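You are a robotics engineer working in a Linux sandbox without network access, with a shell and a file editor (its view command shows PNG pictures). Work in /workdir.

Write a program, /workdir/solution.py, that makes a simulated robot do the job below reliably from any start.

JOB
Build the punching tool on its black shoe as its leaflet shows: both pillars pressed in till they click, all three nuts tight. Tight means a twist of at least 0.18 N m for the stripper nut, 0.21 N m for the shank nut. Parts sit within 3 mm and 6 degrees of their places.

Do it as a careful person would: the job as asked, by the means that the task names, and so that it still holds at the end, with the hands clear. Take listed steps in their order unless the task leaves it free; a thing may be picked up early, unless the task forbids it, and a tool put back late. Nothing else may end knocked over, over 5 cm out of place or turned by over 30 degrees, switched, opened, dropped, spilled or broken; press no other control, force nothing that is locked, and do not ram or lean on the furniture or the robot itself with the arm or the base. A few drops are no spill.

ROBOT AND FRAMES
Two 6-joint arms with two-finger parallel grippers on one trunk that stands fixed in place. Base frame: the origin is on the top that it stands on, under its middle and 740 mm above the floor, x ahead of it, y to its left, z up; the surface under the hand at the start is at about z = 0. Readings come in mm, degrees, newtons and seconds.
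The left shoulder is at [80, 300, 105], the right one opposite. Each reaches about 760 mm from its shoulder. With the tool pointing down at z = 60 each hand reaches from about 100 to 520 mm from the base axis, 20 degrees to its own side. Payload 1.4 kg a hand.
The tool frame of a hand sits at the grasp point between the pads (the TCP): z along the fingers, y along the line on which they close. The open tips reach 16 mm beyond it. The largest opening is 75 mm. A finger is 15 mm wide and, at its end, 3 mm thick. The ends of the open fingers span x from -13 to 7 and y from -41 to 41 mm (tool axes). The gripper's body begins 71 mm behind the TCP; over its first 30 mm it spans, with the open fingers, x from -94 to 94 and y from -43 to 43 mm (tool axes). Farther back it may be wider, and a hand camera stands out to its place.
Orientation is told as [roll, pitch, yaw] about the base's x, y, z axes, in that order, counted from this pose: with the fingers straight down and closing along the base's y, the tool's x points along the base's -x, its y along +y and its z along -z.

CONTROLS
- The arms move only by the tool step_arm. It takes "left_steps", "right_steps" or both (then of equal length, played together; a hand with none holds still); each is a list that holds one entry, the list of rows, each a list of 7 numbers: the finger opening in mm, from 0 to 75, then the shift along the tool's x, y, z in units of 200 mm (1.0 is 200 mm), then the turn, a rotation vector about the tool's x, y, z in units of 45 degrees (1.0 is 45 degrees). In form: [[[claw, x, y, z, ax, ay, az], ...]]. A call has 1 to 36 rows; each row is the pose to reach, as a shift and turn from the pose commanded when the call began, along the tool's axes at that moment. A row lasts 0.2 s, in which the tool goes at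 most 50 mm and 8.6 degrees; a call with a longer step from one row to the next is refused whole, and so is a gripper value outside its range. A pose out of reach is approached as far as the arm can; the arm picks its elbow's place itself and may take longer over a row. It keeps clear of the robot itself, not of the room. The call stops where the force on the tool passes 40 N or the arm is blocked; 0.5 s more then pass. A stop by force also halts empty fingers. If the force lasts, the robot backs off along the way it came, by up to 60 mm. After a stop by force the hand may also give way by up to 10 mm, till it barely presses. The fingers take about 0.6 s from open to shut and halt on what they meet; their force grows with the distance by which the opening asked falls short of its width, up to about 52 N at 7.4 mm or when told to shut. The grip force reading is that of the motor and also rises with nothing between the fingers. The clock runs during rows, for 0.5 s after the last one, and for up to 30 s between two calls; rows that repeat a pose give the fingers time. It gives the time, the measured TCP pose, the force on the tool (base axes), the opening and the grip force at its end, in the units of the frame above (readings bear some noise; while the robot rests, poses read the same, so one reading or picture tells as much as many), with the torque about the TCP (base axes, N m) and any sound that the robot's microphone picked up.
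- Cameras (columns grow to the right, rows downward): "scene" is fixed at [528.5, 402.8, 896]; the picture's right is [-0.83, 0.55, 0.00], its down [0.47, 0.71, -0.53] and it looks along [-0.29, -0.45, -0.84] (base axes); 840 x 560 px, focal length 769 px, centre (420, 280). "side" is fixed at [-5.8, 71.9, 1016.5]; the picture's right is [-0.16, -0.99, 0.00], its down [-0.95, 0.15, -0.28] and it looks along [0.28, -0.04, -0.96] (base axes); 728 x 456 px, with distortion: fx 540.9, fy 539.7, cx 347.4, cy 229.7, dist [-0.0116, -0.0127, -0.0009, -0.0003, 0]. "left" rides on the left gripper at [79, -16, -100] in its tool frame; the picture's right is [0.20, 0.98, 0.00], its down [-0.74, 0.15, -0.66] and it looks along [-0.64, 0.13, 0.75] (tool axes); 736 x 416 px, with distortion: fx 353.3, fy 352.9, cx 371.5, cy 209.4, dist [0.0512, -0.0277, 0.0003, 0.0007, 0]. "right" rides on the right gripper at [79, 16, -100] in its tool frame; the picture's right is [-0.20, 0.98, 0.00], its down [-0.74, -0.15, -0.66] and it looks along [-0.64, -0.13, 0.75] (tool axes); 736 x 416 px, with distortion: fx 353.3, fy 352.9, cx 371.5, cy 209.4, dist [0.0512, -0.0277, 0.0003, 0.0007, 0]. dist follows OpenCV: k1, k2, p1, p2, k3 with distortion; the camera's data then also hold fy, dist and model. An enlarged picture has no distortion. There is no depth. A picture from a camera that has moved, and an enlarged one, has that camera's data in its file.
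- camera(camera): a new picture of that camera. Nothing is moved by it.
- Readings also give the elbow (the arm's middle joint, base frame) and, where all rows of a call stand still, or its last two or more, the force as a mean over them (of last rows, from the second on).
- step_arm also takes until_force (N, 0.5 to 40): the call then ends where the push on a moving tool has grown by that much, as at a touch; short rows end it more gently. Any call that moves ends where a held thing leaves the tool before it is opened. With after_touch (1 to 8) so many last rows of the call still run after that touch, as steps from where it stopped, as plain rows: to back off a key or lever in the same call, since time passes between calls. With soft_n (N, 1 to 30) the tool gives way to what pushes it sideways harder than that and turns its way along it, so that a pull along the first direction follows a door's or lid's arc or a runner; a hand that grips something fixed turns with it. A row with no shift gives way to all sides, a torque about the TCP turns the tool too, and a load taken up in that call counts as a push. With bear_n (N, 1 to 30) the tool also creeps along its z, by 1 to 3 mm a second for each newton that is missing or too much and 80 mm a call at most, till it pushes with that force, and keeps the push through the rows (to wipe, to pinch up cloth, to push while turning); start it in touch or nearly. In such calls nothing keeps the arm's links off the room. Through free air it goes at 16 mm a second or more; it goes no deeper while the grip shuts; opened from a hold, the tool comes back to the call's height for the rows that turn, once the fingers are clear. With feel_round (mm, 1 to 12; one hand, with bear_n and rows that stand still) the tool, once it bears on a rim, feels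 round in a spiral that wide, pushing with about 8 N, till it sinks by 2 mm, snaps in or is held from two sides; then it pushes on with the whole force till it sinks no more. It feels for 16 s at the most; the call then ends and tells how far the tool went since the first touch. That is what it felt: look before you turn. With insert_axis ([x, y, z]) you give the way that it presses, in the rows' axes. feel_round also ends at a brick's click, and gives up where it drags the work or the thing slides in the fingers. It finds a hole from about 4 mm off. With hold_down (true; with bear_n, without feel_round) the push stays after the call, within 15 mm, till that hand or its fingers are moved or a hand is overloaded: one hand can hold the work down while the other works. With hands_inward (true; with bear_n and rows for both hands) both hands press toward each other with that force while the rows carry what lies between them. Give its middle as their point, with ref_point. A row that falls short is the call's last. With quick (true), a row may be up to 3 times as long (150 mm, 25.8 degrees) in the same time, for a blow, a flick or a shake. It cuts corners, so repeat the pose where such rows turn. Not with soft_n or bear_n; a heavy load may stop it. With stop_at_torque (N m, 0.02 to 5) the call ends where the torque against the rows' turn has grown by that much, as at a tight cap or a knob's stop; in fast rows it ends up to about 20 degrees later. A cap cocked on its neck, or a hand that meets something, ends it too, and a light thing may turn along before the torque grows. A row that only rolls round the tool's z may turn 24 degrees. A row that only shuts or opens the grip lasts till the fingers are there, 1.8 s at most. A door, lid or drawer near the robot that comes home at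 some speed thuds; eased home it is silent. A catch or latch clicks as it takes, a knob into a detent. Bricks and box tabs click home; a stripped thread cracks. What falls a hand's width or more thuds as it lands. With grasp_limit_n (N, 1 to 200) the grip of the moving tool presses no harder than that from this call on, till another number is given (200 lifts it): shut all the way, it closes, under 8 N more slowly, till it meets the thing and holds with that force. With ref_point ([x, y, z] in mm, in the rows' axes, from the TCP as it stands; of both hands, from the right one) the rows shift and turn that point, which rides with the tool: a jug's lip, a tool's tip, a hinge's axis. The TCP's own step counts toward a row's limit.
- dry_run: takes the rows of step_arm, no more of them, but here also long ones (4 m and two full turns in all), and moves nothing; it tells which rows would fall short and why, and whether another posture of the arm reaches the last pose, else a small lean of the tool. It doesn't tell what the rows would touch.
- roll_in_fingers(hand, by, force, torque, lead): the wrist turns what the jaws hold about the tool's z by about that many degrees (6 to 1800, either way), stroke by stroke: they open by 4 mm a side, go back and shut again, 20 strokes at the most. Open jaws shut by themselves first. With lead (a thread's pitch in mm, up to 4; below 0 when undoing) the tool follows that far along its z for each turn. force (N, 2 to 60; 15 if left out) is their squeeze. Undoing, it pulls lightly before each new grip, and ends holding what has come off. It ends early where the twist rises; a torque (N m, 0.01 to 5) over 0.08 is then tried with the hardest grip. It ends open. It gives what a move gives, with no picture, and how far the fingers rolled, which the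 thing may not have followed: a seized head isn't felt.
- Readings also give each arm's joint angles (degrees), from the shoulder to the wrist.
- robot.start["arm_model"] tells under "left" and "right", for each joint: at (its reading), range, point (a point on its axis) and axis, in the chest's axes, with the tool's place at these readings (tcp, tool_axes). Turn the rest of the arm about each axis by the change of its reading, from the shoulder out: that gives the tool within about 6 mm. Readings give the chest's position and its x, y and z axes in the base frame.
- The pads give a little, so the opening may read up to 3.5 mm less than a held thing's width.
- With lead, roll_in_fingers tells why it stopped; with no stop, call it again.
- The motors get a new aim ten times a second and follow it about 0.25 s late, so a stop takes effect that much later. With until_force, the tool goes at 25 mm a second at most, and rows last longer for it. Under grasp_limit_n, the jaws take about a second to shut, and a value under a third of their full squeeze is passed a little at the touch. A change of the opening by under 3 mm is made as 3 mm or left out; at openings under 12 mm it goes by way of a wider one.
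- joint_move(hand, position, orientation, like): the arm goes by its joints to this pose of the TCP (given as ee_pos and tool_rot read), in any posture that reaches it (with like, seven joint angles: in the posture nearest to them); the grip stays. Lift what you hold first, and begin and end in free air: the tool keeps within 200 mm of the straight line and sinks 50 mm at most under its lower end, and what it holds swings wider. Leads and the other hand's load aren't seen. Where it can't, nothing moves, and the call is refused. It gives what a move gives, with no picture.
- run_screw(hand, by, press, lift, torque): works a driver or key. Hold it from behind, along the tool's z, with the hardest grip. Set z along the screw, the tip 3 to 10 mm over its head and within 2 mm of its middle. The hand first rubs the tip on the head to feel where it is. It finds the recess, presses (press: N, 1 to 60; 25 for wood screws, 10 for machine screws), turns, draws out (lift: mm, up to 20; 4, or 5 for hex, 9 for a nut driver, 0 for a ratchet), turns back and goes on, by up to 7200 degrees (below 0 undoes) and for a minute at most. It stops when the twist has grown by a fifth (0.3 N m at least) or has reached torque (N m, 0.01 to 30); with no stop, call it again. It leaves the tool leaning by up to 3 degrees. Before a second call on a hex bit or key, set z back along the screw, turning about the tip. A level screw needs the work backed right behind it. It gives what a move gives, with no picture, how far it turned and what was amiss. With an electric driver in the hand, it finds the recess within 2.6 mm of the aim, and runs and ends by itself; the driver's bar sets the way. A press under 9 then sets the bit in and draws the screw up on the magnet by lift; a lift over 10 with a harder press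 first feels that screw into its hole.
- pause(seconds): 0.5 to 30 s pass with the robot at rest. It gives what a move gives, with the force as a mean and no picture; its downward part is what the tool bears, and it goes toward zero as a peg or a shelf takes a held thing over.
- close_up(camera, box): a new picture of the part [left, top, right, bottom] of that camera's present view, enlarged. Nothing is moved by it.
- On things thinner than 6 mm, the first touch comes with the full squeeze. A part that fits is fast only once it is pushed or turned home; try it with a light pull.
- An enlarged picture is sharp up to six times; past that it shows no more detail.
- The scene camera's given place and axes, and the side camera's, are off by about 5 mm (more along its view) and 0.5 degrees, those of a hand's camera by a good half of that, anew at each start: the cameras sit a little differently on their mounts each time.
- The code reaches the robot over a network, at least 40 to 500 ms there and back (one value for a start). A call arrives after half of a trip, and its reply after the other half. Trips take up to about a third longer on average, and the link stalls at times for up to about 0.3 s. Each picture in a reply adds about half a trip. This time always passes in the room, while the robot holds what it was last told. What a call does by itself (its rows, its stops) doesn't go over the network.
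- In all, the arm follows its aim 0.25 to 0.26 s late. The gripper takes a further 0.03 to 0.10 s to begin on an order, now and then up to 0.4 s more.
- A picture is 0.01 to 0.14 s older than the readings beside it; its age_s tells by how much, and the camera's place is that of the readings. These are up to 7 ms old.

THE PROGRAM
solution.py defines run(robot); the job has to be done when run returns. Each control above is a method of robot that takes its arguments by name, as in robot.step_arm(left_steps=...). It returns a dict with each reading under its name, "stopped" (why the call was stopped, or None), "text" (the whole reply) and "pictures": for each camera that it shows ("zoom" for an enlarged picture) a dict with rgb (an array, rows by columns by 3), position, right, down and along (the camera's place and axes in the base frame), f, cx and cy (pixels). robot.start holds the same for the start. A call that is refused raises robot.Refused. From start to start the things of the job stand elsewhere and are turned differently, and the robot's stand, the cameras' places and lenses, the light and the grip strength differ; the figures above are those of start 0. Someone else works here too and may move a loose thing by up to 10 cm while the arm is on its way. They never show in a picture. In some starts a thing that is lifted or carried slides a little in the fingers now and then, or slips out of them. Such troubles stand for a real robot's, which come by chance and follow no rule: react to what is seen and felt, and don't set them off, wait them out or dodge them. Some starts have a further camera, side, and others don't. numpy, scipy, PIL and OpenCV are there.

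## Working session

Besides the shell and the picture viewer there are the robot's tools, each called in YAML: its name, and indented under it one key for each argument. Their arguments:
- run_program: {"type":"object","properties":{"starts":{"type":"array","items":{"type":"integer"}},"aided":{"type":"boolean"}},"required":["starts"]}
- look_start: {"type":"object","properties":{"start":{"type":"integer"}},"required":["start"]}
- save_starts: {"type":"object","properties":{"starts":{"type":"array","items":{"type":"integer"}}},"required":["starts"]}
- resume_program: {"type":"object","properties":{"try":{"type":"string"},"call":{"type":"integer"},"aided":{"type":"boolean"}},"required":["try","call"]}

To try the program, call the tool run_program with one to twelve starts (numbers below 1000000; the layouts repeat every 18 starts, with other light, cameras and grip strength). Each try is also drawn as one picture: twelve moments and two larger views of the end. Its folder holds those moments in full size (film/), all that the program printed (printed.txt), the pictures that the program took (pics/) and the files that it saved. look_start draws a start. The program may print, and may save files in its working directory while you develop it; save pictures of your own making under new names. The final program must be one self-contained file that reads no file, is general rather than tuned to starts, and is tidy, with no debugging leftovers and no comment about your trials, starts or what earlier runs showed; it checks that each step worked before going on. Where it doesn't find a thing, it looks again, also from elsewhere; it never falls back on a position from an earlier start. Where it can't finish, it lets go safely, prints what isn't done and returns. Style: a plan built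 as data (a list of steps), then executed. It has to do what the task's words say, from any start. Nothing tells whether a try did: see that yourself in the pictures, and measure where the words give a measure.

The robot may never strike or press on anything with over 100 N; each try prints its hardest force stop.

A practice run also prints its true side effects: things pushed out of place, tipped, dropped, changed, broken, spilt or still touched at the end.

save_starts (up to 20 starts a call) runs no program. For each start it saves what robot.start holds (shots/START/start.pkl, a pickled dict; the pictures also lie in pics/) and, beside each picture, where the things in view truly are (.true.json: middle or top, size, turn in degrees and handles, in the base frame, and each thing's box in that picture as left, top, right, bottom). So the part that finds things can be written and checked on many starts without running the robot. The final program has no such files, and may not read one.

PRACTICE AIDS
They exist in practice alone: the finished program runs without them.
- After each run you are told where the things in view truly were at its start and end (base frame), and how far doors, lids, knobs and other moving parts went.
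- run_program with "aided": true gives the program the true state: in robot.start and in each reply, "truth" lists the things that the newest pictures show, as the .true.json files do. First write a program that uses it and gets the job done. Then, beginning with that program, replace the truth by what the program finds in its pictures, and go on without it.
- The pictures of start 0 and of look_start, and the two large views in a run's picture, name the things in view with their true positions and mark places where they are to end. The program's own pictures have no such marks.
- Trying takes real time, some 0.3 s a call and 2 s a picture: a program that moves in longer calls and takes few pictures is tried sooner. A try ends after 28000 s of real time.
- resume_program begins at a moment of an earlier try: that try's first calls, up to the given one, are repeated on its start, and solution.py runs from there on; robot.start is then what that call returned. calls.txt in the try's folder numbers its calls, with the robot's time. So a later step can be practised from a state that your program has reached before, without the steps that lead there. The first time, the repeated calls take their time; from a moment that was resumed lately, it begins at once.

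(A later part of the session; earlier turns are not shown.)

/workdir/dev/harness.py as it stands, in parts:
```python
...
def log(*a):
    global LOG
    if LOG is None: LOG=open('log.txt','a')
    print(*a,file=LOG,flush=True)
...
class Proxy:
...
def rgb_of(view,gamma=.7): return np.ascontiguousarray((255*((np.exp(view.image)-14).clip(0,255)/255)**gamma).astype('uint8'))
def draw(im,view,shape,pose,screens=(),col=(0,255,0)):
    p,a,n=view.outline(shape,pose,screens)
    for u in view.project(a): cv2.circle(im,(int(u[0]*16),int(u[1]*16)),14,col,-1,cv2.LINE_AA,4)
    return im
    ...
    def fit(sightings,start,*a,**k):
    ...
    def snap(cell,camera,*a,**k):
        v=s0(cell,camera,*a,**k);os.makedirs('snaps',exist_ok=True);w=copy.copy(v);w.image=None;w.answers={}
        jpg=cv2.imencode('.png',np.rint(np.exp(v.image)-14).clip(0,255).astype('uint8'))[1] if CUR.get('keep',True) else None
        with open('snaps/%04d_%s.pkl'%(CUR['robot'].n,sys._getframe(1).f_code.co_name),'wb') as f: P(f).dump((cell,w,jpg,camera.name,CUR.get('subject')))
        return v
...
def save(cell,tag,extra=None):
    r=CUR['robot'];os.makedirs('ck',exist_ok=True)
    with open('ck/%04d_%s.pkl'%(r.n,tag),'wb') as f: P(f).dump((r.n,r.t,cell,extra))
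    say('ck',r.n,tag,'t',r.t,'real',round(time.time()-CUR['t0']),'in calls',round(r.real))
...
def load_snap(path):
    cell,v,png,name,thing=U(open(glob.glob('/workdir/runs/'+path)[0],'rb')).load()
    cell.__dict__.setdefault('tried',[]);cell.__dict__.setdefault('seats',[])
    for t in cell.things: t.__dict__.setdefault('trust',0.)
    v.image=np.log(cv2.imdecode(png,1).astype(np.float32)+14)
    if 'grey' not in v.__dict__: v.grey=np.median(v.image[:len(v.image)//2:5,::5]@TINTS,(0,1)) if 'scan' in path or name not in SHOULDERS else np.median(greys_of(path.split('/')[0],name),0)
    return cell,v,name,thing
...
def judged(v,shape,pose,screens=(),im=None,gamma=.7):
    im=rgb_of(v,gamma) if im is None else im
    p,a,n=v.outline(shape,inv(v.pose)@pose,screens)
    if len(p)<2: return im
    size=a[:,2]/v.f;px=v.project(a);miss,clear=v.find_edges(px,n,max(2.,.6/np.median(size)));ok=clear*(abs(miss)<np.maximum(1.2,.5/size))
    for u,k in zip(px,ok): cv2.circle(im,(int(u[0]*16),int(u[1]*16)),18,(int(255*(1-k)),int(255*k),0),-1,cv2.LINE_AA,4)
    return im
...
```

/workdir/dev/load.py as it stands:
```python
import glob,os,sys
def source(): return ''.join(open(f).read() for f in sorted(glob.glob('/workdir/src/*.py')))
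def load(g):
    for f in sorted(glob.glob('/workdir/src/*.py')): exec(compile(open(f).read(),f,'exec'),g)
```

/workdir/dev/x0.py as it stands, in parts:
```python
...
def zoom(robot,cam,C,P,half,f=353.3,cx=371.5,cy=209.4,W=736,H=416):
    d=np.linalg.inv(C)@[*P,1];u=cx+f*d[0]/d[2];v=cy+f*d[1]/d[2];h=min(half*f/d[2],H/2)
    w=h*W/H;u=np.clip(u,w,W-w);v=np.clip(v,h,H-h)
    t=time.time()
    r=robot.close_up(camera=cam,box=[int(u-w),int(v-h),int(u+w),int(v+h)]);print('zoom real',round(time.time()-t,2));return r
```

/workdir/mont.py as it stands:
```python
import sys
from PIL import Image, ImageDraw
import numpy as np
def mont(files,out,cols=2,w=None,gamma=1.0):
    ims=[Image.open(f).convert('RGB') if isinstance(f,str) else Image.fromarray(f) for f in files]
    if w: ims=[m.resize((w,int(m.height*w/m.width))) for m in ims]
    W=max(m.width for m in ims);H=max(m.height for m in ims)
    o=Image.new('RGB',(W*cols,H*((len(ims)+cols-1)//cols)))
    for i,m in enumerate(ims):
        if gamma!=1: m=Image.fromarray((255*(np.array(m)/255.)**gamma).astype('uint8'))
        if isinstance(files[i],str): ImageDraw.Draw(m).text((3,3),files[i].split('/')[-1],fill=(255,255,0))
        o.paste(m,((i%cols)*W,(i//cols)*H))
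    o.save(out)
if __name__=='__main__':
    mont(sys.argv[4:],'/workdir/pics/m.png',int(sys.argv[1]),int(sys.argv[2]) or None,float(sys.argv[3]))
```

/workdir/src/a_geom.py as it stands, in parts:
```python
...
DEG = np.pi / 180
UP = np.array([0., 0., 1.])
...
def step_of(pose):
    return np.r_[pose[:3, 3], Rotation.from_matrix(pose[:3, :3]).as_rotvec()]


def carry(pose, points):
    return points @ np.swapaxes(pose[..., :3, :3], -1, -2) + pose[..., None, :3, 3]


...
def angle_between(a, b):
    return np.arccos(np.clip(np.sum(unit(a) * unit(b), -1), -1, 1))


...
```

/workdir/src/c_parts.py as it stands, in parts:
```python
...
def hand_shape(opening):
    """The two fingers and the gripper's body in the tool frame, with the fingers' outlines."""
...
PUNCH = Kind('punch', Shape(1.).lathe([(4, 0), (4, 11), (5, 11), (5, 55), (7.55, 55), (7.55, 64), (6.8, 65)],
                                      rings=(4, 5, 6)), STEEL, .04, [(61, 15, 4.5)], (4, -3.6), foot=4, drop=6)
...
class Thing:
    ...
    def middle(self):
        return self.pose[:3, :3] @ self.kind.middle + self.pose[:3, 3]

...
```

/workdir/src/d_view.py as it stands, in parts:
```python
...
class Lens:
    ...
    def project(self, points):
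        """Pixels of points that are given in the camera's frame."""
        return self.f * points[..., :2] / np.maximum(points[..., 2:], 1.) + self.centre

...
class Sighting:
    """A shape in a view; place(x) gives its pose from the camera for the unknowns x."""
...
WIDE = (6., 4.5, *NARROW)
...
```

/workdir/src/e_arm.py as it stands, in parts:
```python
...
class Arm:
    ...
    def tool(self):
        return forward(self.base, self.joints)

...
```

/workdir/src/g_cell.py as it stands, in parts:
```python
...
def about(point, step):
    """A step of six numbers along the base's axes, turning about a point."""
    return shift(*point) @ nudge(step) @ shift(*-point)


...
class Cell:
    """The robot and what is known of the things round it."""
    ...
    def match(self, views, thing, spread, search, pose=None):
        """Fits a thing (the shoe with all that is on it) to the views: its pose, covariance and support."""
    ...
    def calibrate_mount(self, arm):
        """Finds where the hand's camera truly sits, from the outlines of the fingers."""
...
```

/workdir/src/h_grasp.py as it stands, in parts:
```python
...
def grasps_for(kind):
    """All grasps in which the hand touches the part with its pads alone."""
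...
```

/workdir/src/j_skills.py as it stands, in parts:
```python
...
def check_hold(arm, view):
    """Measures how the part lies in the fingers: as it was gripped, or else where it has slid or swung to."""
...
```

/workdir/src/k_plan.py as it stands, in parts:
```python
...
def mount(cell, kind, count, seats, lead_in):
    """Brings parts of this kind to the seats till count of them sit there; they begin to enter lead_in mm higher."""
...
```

```bash
cd /workdir && sed -n 95,275p src/gs_survey.py
```

```text
        inner = coloured[cells_of(.6 * pixels + .4 * pixels.mean(1, keepdims=True), 1, coloured)]
        edges, weight = view.edge_score(pixels, normals[::thin], scale) * shown, .25 + .75 * shown
        tint = (inner * shown).sum(1) / weight.sum(1)
        if kind.grips:
            left, right, front, rear = (edges[:, side].sum(1).clip(0) / weight[:, side].sum(1)
                                        for side in sides(pixels[0]))
            score = np.sqrt(np.minimum(left * right, front * rear) * tint)
        else:
            score = tint * edges.sum(1) / weight.sum(1)
        yield score.max(), shift(*slides[score.argmax()]) @ pose


def best_guess(views, kind, known, upset=False, refused=()):
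    """The thing of this kind that the views most likely show, apart from the known and the refused ones.

    An upset one may rest in any stance, and on other things.
    """
    ways = itertools.product(kind.stances, (None, Relief(known))) if upset and kind.grips else [(kind.usual, None)]
    found = [(*guess, bool(relief)) for stance, relief in ways for view in views
             for guess in guesses(view, kind, stance, known, relief)]
    for score, pose, propped in sorted(found, key=lambda guess: -guess[0]):
        thing = Thing(kind, pose)
        if score > (.28 if kind is SHOE else .15) and not thing.overlaps(known) and not any(
                other.kind is kind and norm(other.middle - thing.middle) < 12 for other in refused):
            thing.propped = propped
            return thing


def inspect(cell, thing, look=None, tries=2):
    """Takes a close look at a thing, if need be again from another side. Gives the arm that saw it, or None."""
    for arm in sorted(cell.arms, key=lambda arm: norm(thing.middle - arm.base[:3, 3])):
        cell.park(cell.other(arm))
        stops = cell.viewpoints(arm, thing.middle, 150, 330)
        eyes = (forward(arm.base, stops) @ arm.mount)[:, :3, 3]
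        points = carry(thing.pose, (thing.kind.shape.corners + thing.kind.middle) / 2)
        cost = abs(stops - arm.joints).max(1, initial=0) + norm(eyes - thing.middle, axis=1) / 80
        for other in cell.things:
            if other is not thing and norm(other.middle - thing.middle) < 200:
                own = carry(inv(other.pose), points)
                cost += [4 * other.kind.shape.hides(eye, own).mean() for eye in carry(inv(other.pose), eyes)]
        while tries and np.isfinite(cost).any():
            best = np.argmin(cost)
            with contextlib.suppress(NoWay):
                cell.travel(arm, stops[best])
                if look(arm) if look else cell.look_at(arm, thing, 16, SURE):
                    return arm
                tries -= 1
            cost[norm(eyes - eyes[best], axis=1) < 90] = np.inf
        if not tries:
            return None


def missing(cell):
    return [kind for kind, count in STOCK.items() for _ in range(count - len(cell.all_of(kind)))]


def verify(cell, thing, refused):
    """Keeps a guessed thing only if a close look bears it out."""
    if not inspect(cell, thing):
        cell.things.remove(thing)
        refused.append(thing)


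def pick_out(cell, views, upset, refused):
    """Guesses where the missing things are, also upset ones. The punch is looked for in its rack first."""
    fences = [Thing(kind, pose) for kind, pose in cell.fences.items() if kind in (WALL, NEXT_JOB)]
    for _ in range(4):
        new = []
        for kind in missing(cell):
            if kind is not PUNCH or any(other.kind is PUNCH for other in refused):
                thing = best_guess(views, kind, cell.things + fences, upset, refused)
                if thing:
                    new.append(thing)
                    cell.things.append(thing)
        for thing in sorted(new, key=lambda thing: thing.middle[1]):
            verify(cell, thing, refused)
        if PUNCH in missing(cell) and cell.all_of(RACK) and not any(other.kind is PUNCH for other in refused):
            cell.things.append(Thing(PUNCH, cell.all_of(RACK)[0].pose @ PUNCH.standing))
            verify(cell, cell.things[-1], refused)


def find_parts(cell):
    """Looks for whatever is missing: near where it was last seen, all over the table, and behind other things."""
    first = cell.last_seen is None
    for upset in (not first, True):
        earlier, refused = [], []
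        for pitch, reach in [(22, 150)] * (not first) + [(28, None), (14, None)]:
            if missing(cell):
                cell.fences[UNSEEN] = np.eye(4)
                spots = hidden_spots(cell, pitch, earlier)
                views = scan(cell, spots[norm(spots[:, :2] - cell.last_seen[:2], axis=1) < reach] if reach else spots)
                if first and not earlier:
                    place_fixtures(cell, views)
                pick_out(cell, views, upset, refused)
                earlier += views
    cell.fences.pop(UNSEEN, None)
    if missing(cell):
        raise Trouble(f'the {missing(cell)[0].name} is not found')
    edge = min(thing.middle[1] for thing in cell.things) - 150
    cell.fences[SIDE_FENCE] = shift(y=min(cell.fences[SIDE_FENCE][1, 3], edge))


def check_parts(cell):
    """Makes sure that all loose parts are where they are thought to be."""
    for thing in sorted(cell.loose(), key=lambda thing: thing.middle[1]):
        arm = inspect(cell, thing)
        if arm:
            cell.look_round(arm, thing, thing.corners)
        else:
            cell.lose(thing)
    if cell.last_seen is not None:
        find_parts(cell)


def place_next_leaflet(cell, views):
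    """Where the views show the leaflet of the next work place, the gap beside it is opened to the arms."""
    (x, y), fits = cell.all_of(LEAFLET)[0].pose[:2, 3], []
    for view, along in itertools.product(views, range(470, 780, 30)):
        trial = Thing(LEAFLET, shift(x + 10, y + along))
        pose, covariance, support = cell.match([view], trial, [30, 30, 1, 1e-3, 1e-3, .02], 30)
        if support > SURE and covariance[1, 1] < 4:
            fits.append(((support - .4) * len(view.outline(LEAFLET.shape, inv(view.pose) @ pose)[0]), pose))
    if fits:
        cell.things.append(Thing(LEAFLET, levelled(Thing(LEAFLET, max(fits, key=lambda fit: fit[0])[1]))))
        cell.fences[NEXT_JOB] = cell.things[-1].pose
        del cell.fences[BACKDROP]


def place_fixtures(cell, views):
    """Measures the camera pole and the leaflets as the hands see them."""
    for thing in cell.all_of(LEAFLET)[:1] + cell.all_of(POLE):
        thing.pose = cell.match(views, thing, [12, 12, 7, 1e-3, 1e-3, .02], 0)[0]
        thing.pose = levelled(thing)
    arm, (x, y) = cell.arms[0], cell.all_of(LEAFLET)[0].pose[:2, 3]
    cell.fences[WALL] = shift(x + LEAFLET.size[0])
    if BACKDROP in cell.fences:
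        place_next_leaflet(cell, views)
    for stop in cell.viewpoints(arm, np.array([x + 30, y + 420, 50]), 280, 440)[:5]:
        if BACKDROP in cell.fences:
            with contextlib.suppress(NoWay):
                cell.park(cell.other(arm))
                cell.travel(arm, stop)
                place_next_leaflet(cell, [cell.snap(arm)])


def find_landmark(cell, kind, known):
    """Looks for a large thing with the fixed cameras, and else with the hands'."""
    for look in (lambda: [cell.snap(camera) for camera in cell.cameras], lambda: scan(cell, hidden_spots(cell, 28))):
        thing = best_guess(look(), kind, known)
        if thing:
            return thing
    raise Trouble(f'the {kind.name} is not found')


def find_shoe_again(cell):
    """Looks for a shoe that is no longer where it was."""
    shoe = cell.shoe
    look = functools.partial(cell.look_at, thing=shoe, doubt=16, enough=(SEEN + SURE) / 2)
    if not inspect(cell, shoe, look, tries=3):
        found = find_landmark(cell, SHOE, [thing for thing in cell.all_but(shoe) if thing.seat is None
                                           and thing.kind not in cell.fences]).pose
        cell.move_thing(shoe, found if found[:3, 0] @ shoe.pose[:3, 0] > 0 else found @ turn('z', np.pi))
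        if not inspect(cell, shoe, look, tries=3):
            raise Trouble('the shoe is not found')
    cell.anchor, cell.shoe_in_doubt = levelled(shoe), False


def get_bearings(cell):
    """Finds the leaflet and the shoe, and learns on the shoe by how much the arms' readings are off."""
    cell.things = [thing for thing in cell.things if thing.kind in (POLE, FOOT)]
    for arm in cell.arms:
        cell.calibrate_mount(arm)
        cell.park(arm)
    for kind in (LEAFLET, SHOE):
        cell.things.append(find_landmark(cell, kind, cell.things))
    x = cell.all_of(LEAFLET)[0].pose[0, 3] - 15
    cell.fences.update({BACKDROP: shift(x), WALL: shift(x + LEAFLET.size[0])})
    records = []
    for arm in cell.arms:
        cell.calibrate(arm, records)
        cell.park(arm)
```

```bash
cd /workdir && cat > dev/ph.py <<'E'
from harness import *
def pic(run,n):
    d=json.load(open(f'/workdir/runs/{run}/pics/{n:03d}_zoom.json'));d['rgb']=np.array(Image.open(f'/workdir/runs/{run}/pics/{n:03d}_zoom.png').convert('RGB'));return d
class Fake:
    Refused=Exception
    def __init__(s,st,run): s.start=pickle.load(open(f'/workdir/shots/{st}/start.pkl','rb'));s.run=run;s.n=1
    def close_up(s,**k): return {'pictures':{'zoom':pic(s.run,s.n)}}
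def setup(st,run):
    r=Fake(st,run);c=Cell(r)
    for a,n in zip(c.arms,sorted(int(f.split('/')[-1][:-9]) for f in glob.glob(f'/workdir/runs/{run}/pics/*zoom.png'))): r.n=n;c.calibrate_mount(a)
    return r,c
if __name__=='__main__':
  ims=[]
  for st,k,ns in((148,1,(640,644,647)),(151,0,(899,903,906))):
    r,c=setup(st,f'063_start{st}');a=c.arms[k]
    for n in ns:
        r.n=n;v=c.snap(a,np.zeros((2,3)))
        if n==ns[0]:
            tilt=angle_between(a.tool[:3,2],-UP);g=min((g for g in grasps_for(PUNCH)),key=lambda g:abs(g.tilt-tilt));print('tilt',tilt/DEG,g.tilt/DEG)
        hold=inv(g.hand);middle=hold[:3,:3]@PUNCH.middle+hold[:3,3];o=[]
        for sw,opt in [(0,([4,2,4,.008,.015,.015],4))]+[(s,([8,1,8,.008,.15,.015],16,WIDE)) for s in np.linspace(-.3,.3,7)]:
            s=Sighting(v,PUNCH.shape,(),lambda x:inv(a.mount)@about(middle,x)@hold);x,_=fit([s],[0,0,0,0,sw,0],*opt)
            o.append((s.support-.15*abs(x[4]),s.count,x))
        print(st,n,[(round(float(p),2),q,round(float(x[4]),2)) for p,q,x in o])
        for j,x in enumerate((o[0][2],max(o[1:],key=lambda t:t[0])[2])):
            f=f'/tmp/h{n}_{j}.png';Image.fromarray(judged(v,PUNCH.shape,a.tool@about(middle,x)@hold)).save(f);ims.append(f)
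  os.system('/workdir/dev/py /workdir/mont.py 4 460 1 '+' '.join(ims))
E
dev/py /workdir/dev/ph.py
```

```text
tilt 13.6496900347919 14.999999999999998
148 640 [(0.6, 206, 0.01), (0.71, 121, -0.37), (0.71, 122, -0.36), (0.71, 122, -0.36), (0.64, 219, 0.14), (0.64, 221, 0.15), (0.62, 223, 0.16), (0.6, 225, 0.19)]
148 644 [(0.63, 202, 0.0), (0.68, 121, -0.4), (0.58, 122, -0.32), (0.71, 124, -0.22), (0.54, 223, 0.15), (0.53, 223, 0.17), (0.52, 225, 0.19), (0.52, 225, 0.2)]
148 647 [(0.56, 203, 0.0), (0.64, 121, -0.36), (0.73, 123, -0.24), (0.69, 124, -0.22), (0.64, 221, 0.15), (0.64, 223, 0.16), (0.62, 223, 0.18), (0.63, 225, 0.21)]
tilt 18.13561149717883 14.999999999999998
151 899 [(0.78, 200, 0.0), (0.84, 123, -0.27), (0.84, 123, -0.27), (0.82, 123, -0.24), (0.68, 215, 0.11), (0.68, 217, 0.12), (0.67, 217, 0.12), (0.47, 227, 0.41)]
151 903 [(0.77, 200, 0.0), (0.75, 123, -0.29), (0.79, 124, -0.26), (0.8, 124, -0.24), (0.67, 219, 0.15), (0.66, 224, 0.18), (0.66, 224, 0.19), (0.67, 224, 0.2)]
151 906 [(0.76, 200, 0.0), (0.81, 123, -0.27), (0.81, 123, -0.25), (0.81, 124, -0.23), (0.65, 219, 0.15), (0.64, 221, 0.17), (0.63, 224, 0.18), (0.64, 224, 0.2)]
```

View /workdir/pics/m.png

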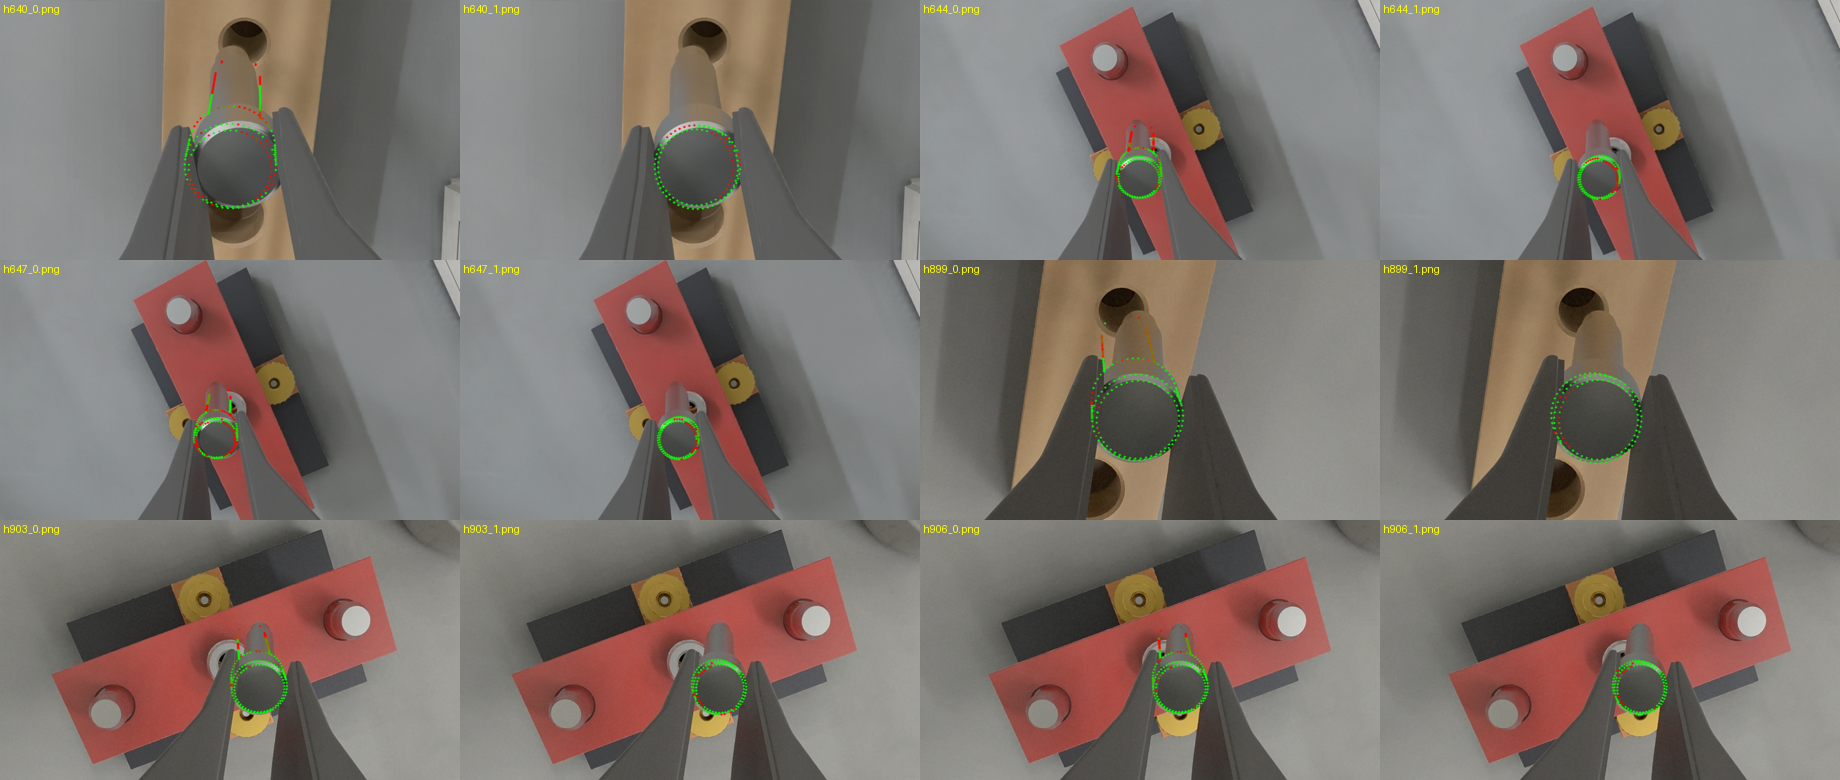

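```bash
cd /workdir && diff <(grep -n "PUNCH" keep/src055/*.py | cut -d: -f3-) <(grep -n "PUNCH" src/*.py| cut -d: -f3-); grep -n "def check_hold" -A16 keep/src055/j_skills.py; cat src/b_shape.py; ls runs | awk -F_ '{print $1}' | uniq -c | tail -22 | tr '\n' ' '; for d in runs/0[45]*; do [ -d $d/snaps ] && grep -q "LEG punch [lr]" $d/log.txt && echo -n "${d#runs/} "; done
```

```text
2c2
<                   and other.kind not in (SHOE, RACK if thing.kind is PUNCH else PUNCH)]
---
>                   and other.kind not in (SHOE, RACK if thing.kind is PUNCH else PUNCH)
4,5c4,7
<             if kind is PUNCH and cell.all_of(RACK) and not any(other.kind is PUNCH for other in refused):
<                 thing = Thing(PUNCH, cell.all_of(RACK)[0].pose @ PUNCH.standing)
---
>             if kind is not PUNCH or any(other.kind is PUNCH for other in refused):
>         if PUNCH in missing(cell) and cell.all_of(RACK) and not any(other.kind is PUNCH for other in refused):
>             cell.things.append(Thing(PUNCH, cell.all_of(RACK)[0].pose @ PUNCH.standing))
>         self.blind = kind is PUNCH and abs(tilt - 35 * DEG) < 19 * DEG  # its head hides its shaft from the camera
14:def check_hold(arm, view):
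15-    """Measures how the part lies in the fingers: as it was gripped, or else where it has slid to."""
16-    thing, hold = arm.held, arm.gripped
17-    middle = hold[:3, :3] @ thing.kind.middle + hold[:3, 3]
18-    sighting = Sighting(view, thing.kind.shape, (), lambda x: inv(arm.mount) @ about(middle, x) @ hold)
19-    x, _ = fit([sighting], np.zeros(6), [4, 2, 4, .008, .015, .015], 4)
20-    support = sighting.support
21-    slid, _ = fit([sighting], np.zeros(6), [8, 1, 8, .008, .15, .015], 16, WIDE)
22-    if sighting.support > support + .15:
23-        x, support, arm.gripped = slid, sighting.support, about(middle, slid) @ hold
24-        arm.grasp = copy.copy(arm.grasp)
25-        arm.grasp.hand = inv(arm.gripped)
26-    if support < .4:
27-        raise Trouble(f'the {thing.kind.name} is not seen in the fingers')
28-    arm.hold = about(middle, x) @ hold
29-    thing.pose = arm.tool @ arm.hold
30-


# ---------------------------------------------------------------- shapes

class Shape:
    """A body of cones and convex hulls, with the edges that a camera can see on it."""

    def __init__(self, pitch=2.):
        self.pitch = pitch
        self.cones, self.hulls = [], []
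        self.points, self.tangents, self.bulges = np.zeros((0, 3)), np.zeros((0, 3)), np.zeros(0)
        self.corners = np.zeros((0, 3))

    def add_edge(self, points, tangents, bulge=0.):
        """With a bulge, the points are the middle of a round wire, and its outline is the edge."""
        self.bulges = np.r_[self.bulges, np.full(len(points), bulge)]
        self.points = np.vstack([self.points, points])
        self.tangents = np.vstack([self.tangents, np.broadcast_to(tangents, points.shape)])
        return self

    def spaced(self, a, b):
        count = max(2, int(norm(b - a) / self.pitch))
        return a + np.outer((np.arange(count) + .5) / count, b - a)

    def line(self, *corners):
        corners = np.array(corners, float)
        for a, b in zip(corners, corners[1:]):
            self.add_edge(self.spaced(a, b), unit(b - a))
        return self

    def ring(self, radius, z, x=0., y=0., bulge=0., weight=1):
        angle = np.linspace(0, 2 * np.pi, weight * max(14, int(7 * radius / self.pitch)), endpoint=False)
        cos, sin = np.cos(angle), np.sin(angle)
        return self.add_edge(np.c_[x + radius * cos, y + radius * sin, z + 0 * cos],
                             np.c_[-sin, cos, 0 * cos], bulge)

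    def lathe(self, profile, x=0., y=0., rings=None):
        """A turned body from (radius, z) pairs; rings picks the pairs that show as an edge."""
        for k, (radius, z) in enumerate(profile):
            if rings is None or k in rings:
                self.ring(radius, z, x, y)
            box = [(x + i * radius, y + j * radius, z) for i in (-1, 1) for j in (-1, 1)]
            self.corners = np.vstack([self.corners, box])
        self.cones += [(x, y, z0, r0, z1, r1)
                       for (r0, z0), (r1, z1) in zip(profile, profile[1:]) if z1 > z0]
        return self

    def hull(self, corners):
        corners = np.array(corners, float)
        self.hulls.append(np.unique(ConvexHull(corners).equations.round(5), axis=0))
        self.corners = np.vstack([self.corners, corners])
        return self

    def block(self, low, high, edges=True):
        corners = np.array(list(itertools.product(*zip(low, high))), float)
        for a, b in itertools.combinations(corners, 2):
            if edges and np.sum(a != b) == 1:
                self.line(a, b)
        return self.hull(corners)

    def hides(self, eye, points, swell=0.):
        """Which points the body hides from the eye, all in the body's own frame."""
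        hidden = np.zeros(len(points), bool)
        way = eye - points
        with np.errstate(divide='ignore', invalid='ignore'):
            for planes in self.hulls:
                outside = points @ planes[:, :3].T + planes[:, 3] - swell
                rate = way @ planes[:, :3].T + 1e-9
                cut = -outside / rate
                hidden |= (np.where(rate < 0, cut, 0).max(1).clip(0)
                           < np.where(rate > 0, cut, 1).min(1).clip(None, 1))
            for x, y, z0, r0, z1, r1 in self.cones:
                ends = (np.array([[z0 - swell], [z1 + swell]]) - points[:, 2]) / (way[:, 2] + 1e-9)
                first, last = ends.min(0).clip(0), ends.max(0).clip(None, 1)
                slope = (r1 - r0) / (z1 - z0)
                dx, dy = points[:, 0] - x, points[:, 1] - y
                radius, growth = r0 + swell + slope * (points[:, 2] - z0), slope * way[:, 2]
                a = way[:, 0] ** 2 + way[:, 1] ** 2 - growth ** 2
                b = dx * way[:, 0] + dy * way[:, 1] - radius * growth
                t = np.stack([first, last, np.clip(-b / a, first, last)])
                inside = a * t * t + 2 * b * t + dx * dx + dy * dy - radius ** 2 < 0
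                hidden |= (first < last) & inside.any(0)
        return hidden

    def edges(self, eye):
        """Points and tangents of the edges and outlines that are in view of the eye."""
        points = [self.points + self.bulges[:, None] * unit(np.cross(self.tangents, eye - self.points))]
        tangents = [self.tangents]
        for x, y, z0, r0, z1, r1 in self.cones:
            cos = (r0 + (r1 - r0) * (eye[2] - z0) / (z1 - z0)) / (np.hypot(eye[0] - x, eye[1] - y) + 1e-9)
            for sign in (-1, 1) if abs(cos) < 1 and z1 - z0 > 2.5 else ():
                angle = np.arctan2(eye[1] - y, eye[0] - x) + sign * np.arccos(cos)
                a, b = (np.array([x + r * np.cos(angle), y + r * np.sin(angle), z])
                        for r, z in ((r0, z0), (r1, z1)))
                points.append(self.spaced(a, b))
                tangents.append(np.broadcast_to(unit(b - a), points[-1].shape))
        points, tangents = np.vstack(points), np.vstack(tangents)
        seen = ~self.hides(eye, points, -.2)
        return points[seen], tangents[seen]

    def distance(self, points):
        """Distance of the points from the body (a lower bound near corners), below 0 inside."""
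        out = np.full(points.shape[:-1], np.inf)
        for planes in self.hulls:
            out = np.minimum(out, (points @ planes[:, :3].T + planes[:, 3]).max(-1))
        for x, y, z0, r0, z1, r1 in self.cones:
            radial = np.hypot(points[..., 0] - x, points[..., 1] - y) - max(r0, r1)
            axial = abs(points[..., 2] - (z0 + z1) / 2) - (z1 - z0) / 2
            out = np.minimum(out, np.where((radial > 0) & (axial > 0), np.hypot(radial, axial),
                                           np.maximum(radial, axial)))
        return out
      1 042       6 043       1 044       1 045       1 046       1 047       6 048       1 049       1 050       1 051       1 052       8 053       8 054      10 055       8 056       8 057       1 058       1 059       1 060       1 061       1 062       9 063 040_start58 040_start59 040_start60 040_start61 040_start62 043_start64 043_start65 043_start75 043_start79 043_start81 048_start66 048_start67 048_start70 048_start71 048_start94 053_start84 053_start91 053_start92 053_start95 053_start97 054_start100 054_start101 054_start102 054_start103 054_start105 054_start108 054_start109 054_start111 056_start120 057_start121 057_start122 057_start123 057_start125 057_start128 057_start144 
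```

```bash
cd /workdir && for d in runs/04[038]* runs/05[3467]*; do [ -f $d/log.txt ] && awk -v d=${d#runs/} '/^LEG punch [lr]/{on=1;printf "%s %s %s:",d,$3,$5} /^LEG/&&!/^LEG punch [lr]/{if(on)print "";on=0} on&&/   AT/{gsub(/   AT/,"");gsub(/ +/," ");if($NF!="follow"&&$NF!="grip")printf "%s",$0} on&&/^SEAT/{printf " %s/%s",$3,$4} END{if(on)print ""}' $d/log.txt | cut -c1-230; done
```

```text
040_start58 right 60:
040_start59 left 30: [ 0.3 -0.2 50.6] feel_in [0.8 1.7 3. ] sink True/True
040_start60 right 30: [ 0.3 -0.4 49.3] feel_in [0.4 0.4 1.5] sink True/True
040_start61 left 52:
040_start62 left 22: [-0.2 0.1 50.6] feel_in [-1.2 -1.1 0.9] sink True/True
043_start64 left 30: [ 0.6 0.4 48.5] feel_in [0.7 1.7 2.7] sink True/True
043_start65 right 22: [-0.1 -0. 50.5] feel_in [0.8 1. 2.2] sink True/True
043_start75 left 22: [ 0.9 -0.2 49.3] feel_in [-1.5 -2. 3. ] sink True/True
043_start79 left 22: [ 0. 0.4 50.2] feel_in [0.5 0.2 3.6] sink True/True
043_start81 left 22: [-0.4 -0.1 48.9] feel_in [-0.9 0.4 5.4] sink True/True
048_start66 left 22: [-0. 0.2 48.8] feel_in [-0.8 1.6 0.7] sink True/True
048_start67 right 30: [-0.4 0.2 50.3] feel_in [-0.1 -0.4 3.8] sink True/True
048_start70 left 30: [ 0.2 0.4 48. ] feel_in [-1. 1.7 6.5] sink [-0.1 -0.2 6.1] circle [-0.3 0. 5.8] sink True/True
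048_start71 right 22: [ 0.1 0.2 49.5] feel_in [-0.1 0.2 2.8] sink True/True
048_start94 right 22: [-0.2 0.6 50.3] feel_in [ 0.1 -0.7 4.8] sink False/True True/True
053_start84 left 15: [ 0.2 -0.2 49.4] feel_in [ 0. 0.3 -0.4] sink True/True
053_start91 left 15: [ 0.1 0.7 49.9] feel_in [-1.1 -0.7 5.6] sink True/True
053_start92 left 15: [-0.3 -0.2 49.9] feel_in [0.8 0.2 2.2] sink True/True
053_start95 left 15: [-0.4 0.4 51. ] feel_in [-0.2 0.4 -1.8] sink True/True
053_start97 right 15:053_start97 left 15: [ 0.1 -0.1 52. ] feel_in [-1.6 -3.4 45.3] circle [-0.6 -1.9 0.8] sink True/True
054_start100 left 30: [-0.6 0.5 51.3] feel_in [0.9 2.5 5.2] sink True/True
054_start101 right 22: [-0.6 0.2 48.8] feel_in [ 0.9 -0.7 2.5] sink True/True
054_start102 left 22: [ 0.2 -0. 51. ] feel_in [-0.7 0.1 1.5] sink True/True
054_start103 right 22: [-0.3 0.6 49.9] feel_in [0.8 0.5 5.9] sink False/True True/True
054_start105 left 30: [-5.2 -1. 57.8] feel_in [-3.2 1.4 50.1] circle [-5. 3.2 48.5] sink [-3.6 -0.3 49.2] circle [-8.3 1.5 47.7] sink [-3.5 -2. 48.9] circle [-9.6 -0.2 47.2] sink [-3.8 -0.5 57.3] feel_in [ 2.2 5.9 49.2] circle [-2
054_start108 left 38: [-0.8 -0.1 49.5] feel_in [ 0.2 -3.5 1.5] sink True/True
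054_start109 left 22: [ 0.2 -1.1 50.7] feel_in [-1.7 -1.1 0.9] sink True/True
054_start111 left 22: [ 0.1 0.6 50.3] feel_in [-1.2 -0.7 1.8] sink True/True
056_start120 left 15:056_start120 left 68: [-1.1 0.1 50.5] feel_in [ 0.1 -2.7 1.6] sink True/True
057_start121 right 15:057_start121 right -105:057_start121 left 60: [ 0. 0.3 49.1] feel_in [ 0.3 -2.2 4.3] sink True/True
057_start122 left 38:057_start122 right 52: [ 1.1 0.2 49.4] feel_in [ 0.4 -2.9 2.4] sink True/True
057_start123 left 30: [-0.9 -0.4 52.4] feel_in [ 1. 3. 40.3] circle [ 0.5 1.4 -7.4] sink True/True
057_start125 right 15: [-0.3 -0. 50.2] feel_in [-0.5 0.1 1.5] sink True/True
057_start128 left 15: [ 0.5 0.5 49.9] feel_in [ 0.4 -1. 2.1] sink True/True
057_start144 left 38:057_start144 right 60: [ 0.1 -0. 49.8] feel_in [-0.3 -2.7 2.5] sink True/True
```

```bash
cd /workdir && cat > dev/pl.py <<'E'
from harness import *
out=[]
for d in sorted(glob.glob('/workdir/runs/05[3467]*')+glob.glob('/workdir/runs/06[12]*')):
    on=False;L=[]
    for l in open(d+'/log.txt'):
        if l.startswith('LEG'): on=bool(re.match('LEG punch [lr]',l))
        m=re.match(r'(\d+) close_up',l)
        if on and m: L+=[f for f in glob.glob(d+'/snaps/%04d_*.pkl'%int(m[1])) if f.endswith(('_take.pkl','_look.pkl','_bring_over.pkl'))]
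    out+=[f[len('/workdir/runs/'):] for f in L]
json.dump(out,open('/workdir/dev/punch_snaps.json','w'));print(len(out))
ims=[];seen=collections.Counter()
for f in out:
    if not f.endswith('_look.pkl'): continue
    run=f.split('/')[0];seen[run]+=1
    if seen[run]!=2: continue
    cell,v,name,_=load_snap(f);a=[a for a in cell.arms if a.name==name][0]
    try: check_hold(a,v)
    except Trouble as e: print(f,e)
    im=judged(v,PUNCH.shape,a.tool@a.hold);c=v.project(carry(inv(v.pose)@a.tool@a.hold,PUNCH.middle[None]))[0].astype(int)
    im=np.pad(im,((100,100),(100,100),(0,0)))[c[1]+10:c[1]+200,c[0]+20:c[0]+180]
    p='/tmp/%s_%d.png'%(run[-3:],round(a.grasp.tilt/DEG));Image.fromarray(im).resize((320,380),Image.BICUBIC).save(p);ims.append(p)
os.system('/workdir/dev/py /workdir/mont.py 7 265 1 '+' '.join(ims))
E
dev/py /workdir/dev/pl.py
```

```text
76
```

View /workdir/pics/m.png

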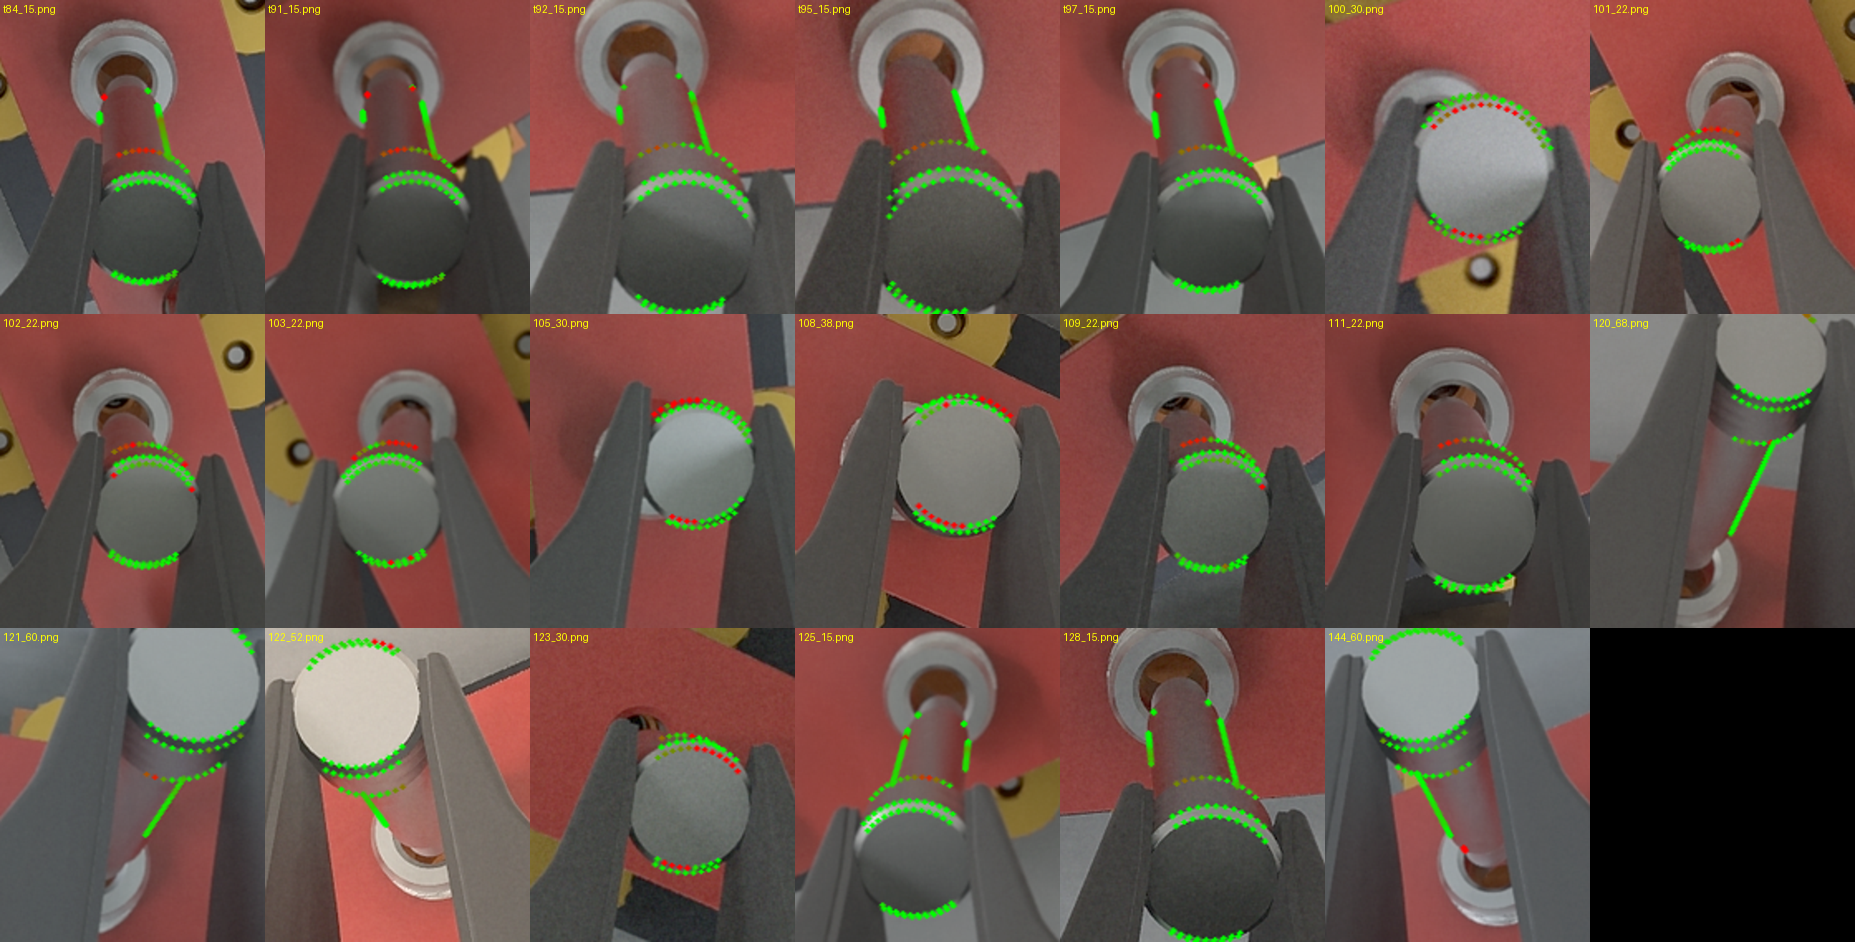

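```bash
cd /workdir && cat > /tmp/p2.py <<'E'
from ph import *
ims=[]
def show(v,a,hold,tag):
    fing=copy.copy(hand_shape(round(a.width)));fing.hulls=[];sc=v.screens;v.screens=[]
    im=draw(rgb_of(v),v,fing,inv(a.mount),col=(0,200,255));v.screens=sc
    im=judged(v,PUNCH.shape,a.tool@hold,im=im);c=v.project(carry(inv(v.pose)@a.tool@hold,PUNCH.middle[None]))[0].astype(int);k=v.f/620
    im=np.pad(im,((300,300),(300,300),(0,0)))[c[1]+300-int(70*k):c[1]+300+int(120*k),c[0]+300-int(80*k):c[0]+300+int(80*k)]
    p='/tmp/%s.png'%tag;Image.fromarray(im).resize((480,570),Image.BICUBIC).save(p);ims.append(p)
for st,k,ns in((148,1,(640,647)),(151,0,(899,906))):
    r,c=setup(st,f'063_start{st}');a=c.arms[k];print(a.given_mount[:3,3],a.mount[:3,3],np.degrees(step_of(inv(a.given_mount)@a.mount)[3:]));a.width=14.5
    for n in ns:
        r.n=n;v=c.snap(a,np.zeros((2,3)));g=min((g for g in grasps_for(PUNCH)),key=lambda g:abs(g.tilt-15*DEG))
        hold=inv(g.hand);middle=hold[:3,:3]@PUNCH.middle+hold[:3,3];o=[]
        for sw,opt in [(0,([4,2,4,.008,.015,.015],4))]+[(s,([8,1,8,.008,.15,.015],16,WIDE)) for s in np.linspace(-.3,.3,7)]:
            s=Sighting(v,PUNCH.shape,(),lambda x:inv(a.mount)@about(middle,x)@hold);x,_=fit([s],[0,0,0,0,sw,0],*opt)
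            o.append((s.support-.15*abs(x[4]),s.count,x))
        print(st,n,o[0][2],[(round(float(p),2),q,round(float(x[4]),2)) for p,q,x in o])
        show(v,a,about(middle,o[0][2])@hold,f'{st}_{n}')
S=json.load(open('/workdir/dev/punch_snaps.json'))
for f in [f for f in S if '057_start125' in f][::2][:2]+[f for f in S if '057_start128' in f][::2][:2]:
    cell,v,name,_=load_snap(f);a=[a for a in cell.arms if a.name==name][0];check_hold(a,v);print(f,a.given_mount[:3,3],a.mount[:3,3],a.width,step_of(a.grasp.hand@a.hold)*[1,1,1,57,57,57]);show(v,a,a.hold,f[9:12]+f[-13:-4])
os.system('/workdir/dev/py /workdir/mont.py 4 440 1 '+' '.join(ims))
E
cp /tmp/p2.py dev/p2.py; dev/py /workdir/dev/p2.py
```

```text
[ 78.13  16.25 -99.56] [ 80.04  16.27 -97.79] [0.01 0.01 0.12]
148 640 [-1.18  0.47  2.43  0.01  0.01  0.01] [(0.68, 112, 0.01), (0.75, 52, -0.36), (0.73, 52, -0.35), (0.74, 53, -0.34), (0.73, 133, 0.14), (0.72, 134, 0.14), (0.63, 119, 0.13), (0.4, 193, 0.42)]
148 647 [-0.01  0.66  1.59  0.    0.    0.  ] [(0.55, 115, 0.0), (0.75, 58, -0.23), (0.77, 60, -0.21), (0.76, 60, -0.2), (0.78, 61, -0.19), (0.66, 135, 0.15), (0.68, 139, 0.16), (0.42, 98, 0.1)]
[ 79.18 -17.04 -99.37] [  76.69  -19.16 -101.5 ] [-0.04 -0.03 -0.02]
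151 899 [-1.08 -2.28  1.18 -0.   -0.   -0.  ] [(0.72, 114, -0.0), (0.92, 53, -0.21), (0.9, 54, -0.21), (0.91, 52, -0.24), (0.69, 112, 0.09), (0.72, 115, 0.1), (0.7, 116, 0.11), (0.66, 126, 0.15)]
151 906 [-0.67 -2.11  0.98 -0.01  0.01 -0.01] [(0.69, 116, 0.01), (0.93, 51, -0.26), (0.93, 52, -0.25), (0.89, 53, -0.24), (0.54, 95, 0.01), (0.55, 120, 0.12), (0.55, 120, 0.13), (0.54, 121, 0.14)]
057_start125/snaps/0601_take.pkl [ 78.08  16.12 -99.49] [  80.73   18.37 -100.04] 13.5 [-1.91 -0.13  1.95 -0.04  0.16 -0.06]
057_start125/snaps/0608_look.pkl [ 78.08  16.12 -99.49] [  80.73   18.37 -100.04] 13.5 [-1.62 -0.24  0.47  0.11  0.25  0.02]
057_start128/snaps/0698_take.pkl [ 79.   -16.75 -99.41] [  84.02  -17.46 -103.62] 13.4 [-1.1  -0.6   1.42 -0.63 -0.03 -0.23]
057_start128/snaps/0705_look.pkl [ 79.   -16.75 -99.41] [  84.02  -17.46 -103.62] 13.4 [-1.16 -0.47  1.39 -0.54  0.05 -0.18]
```

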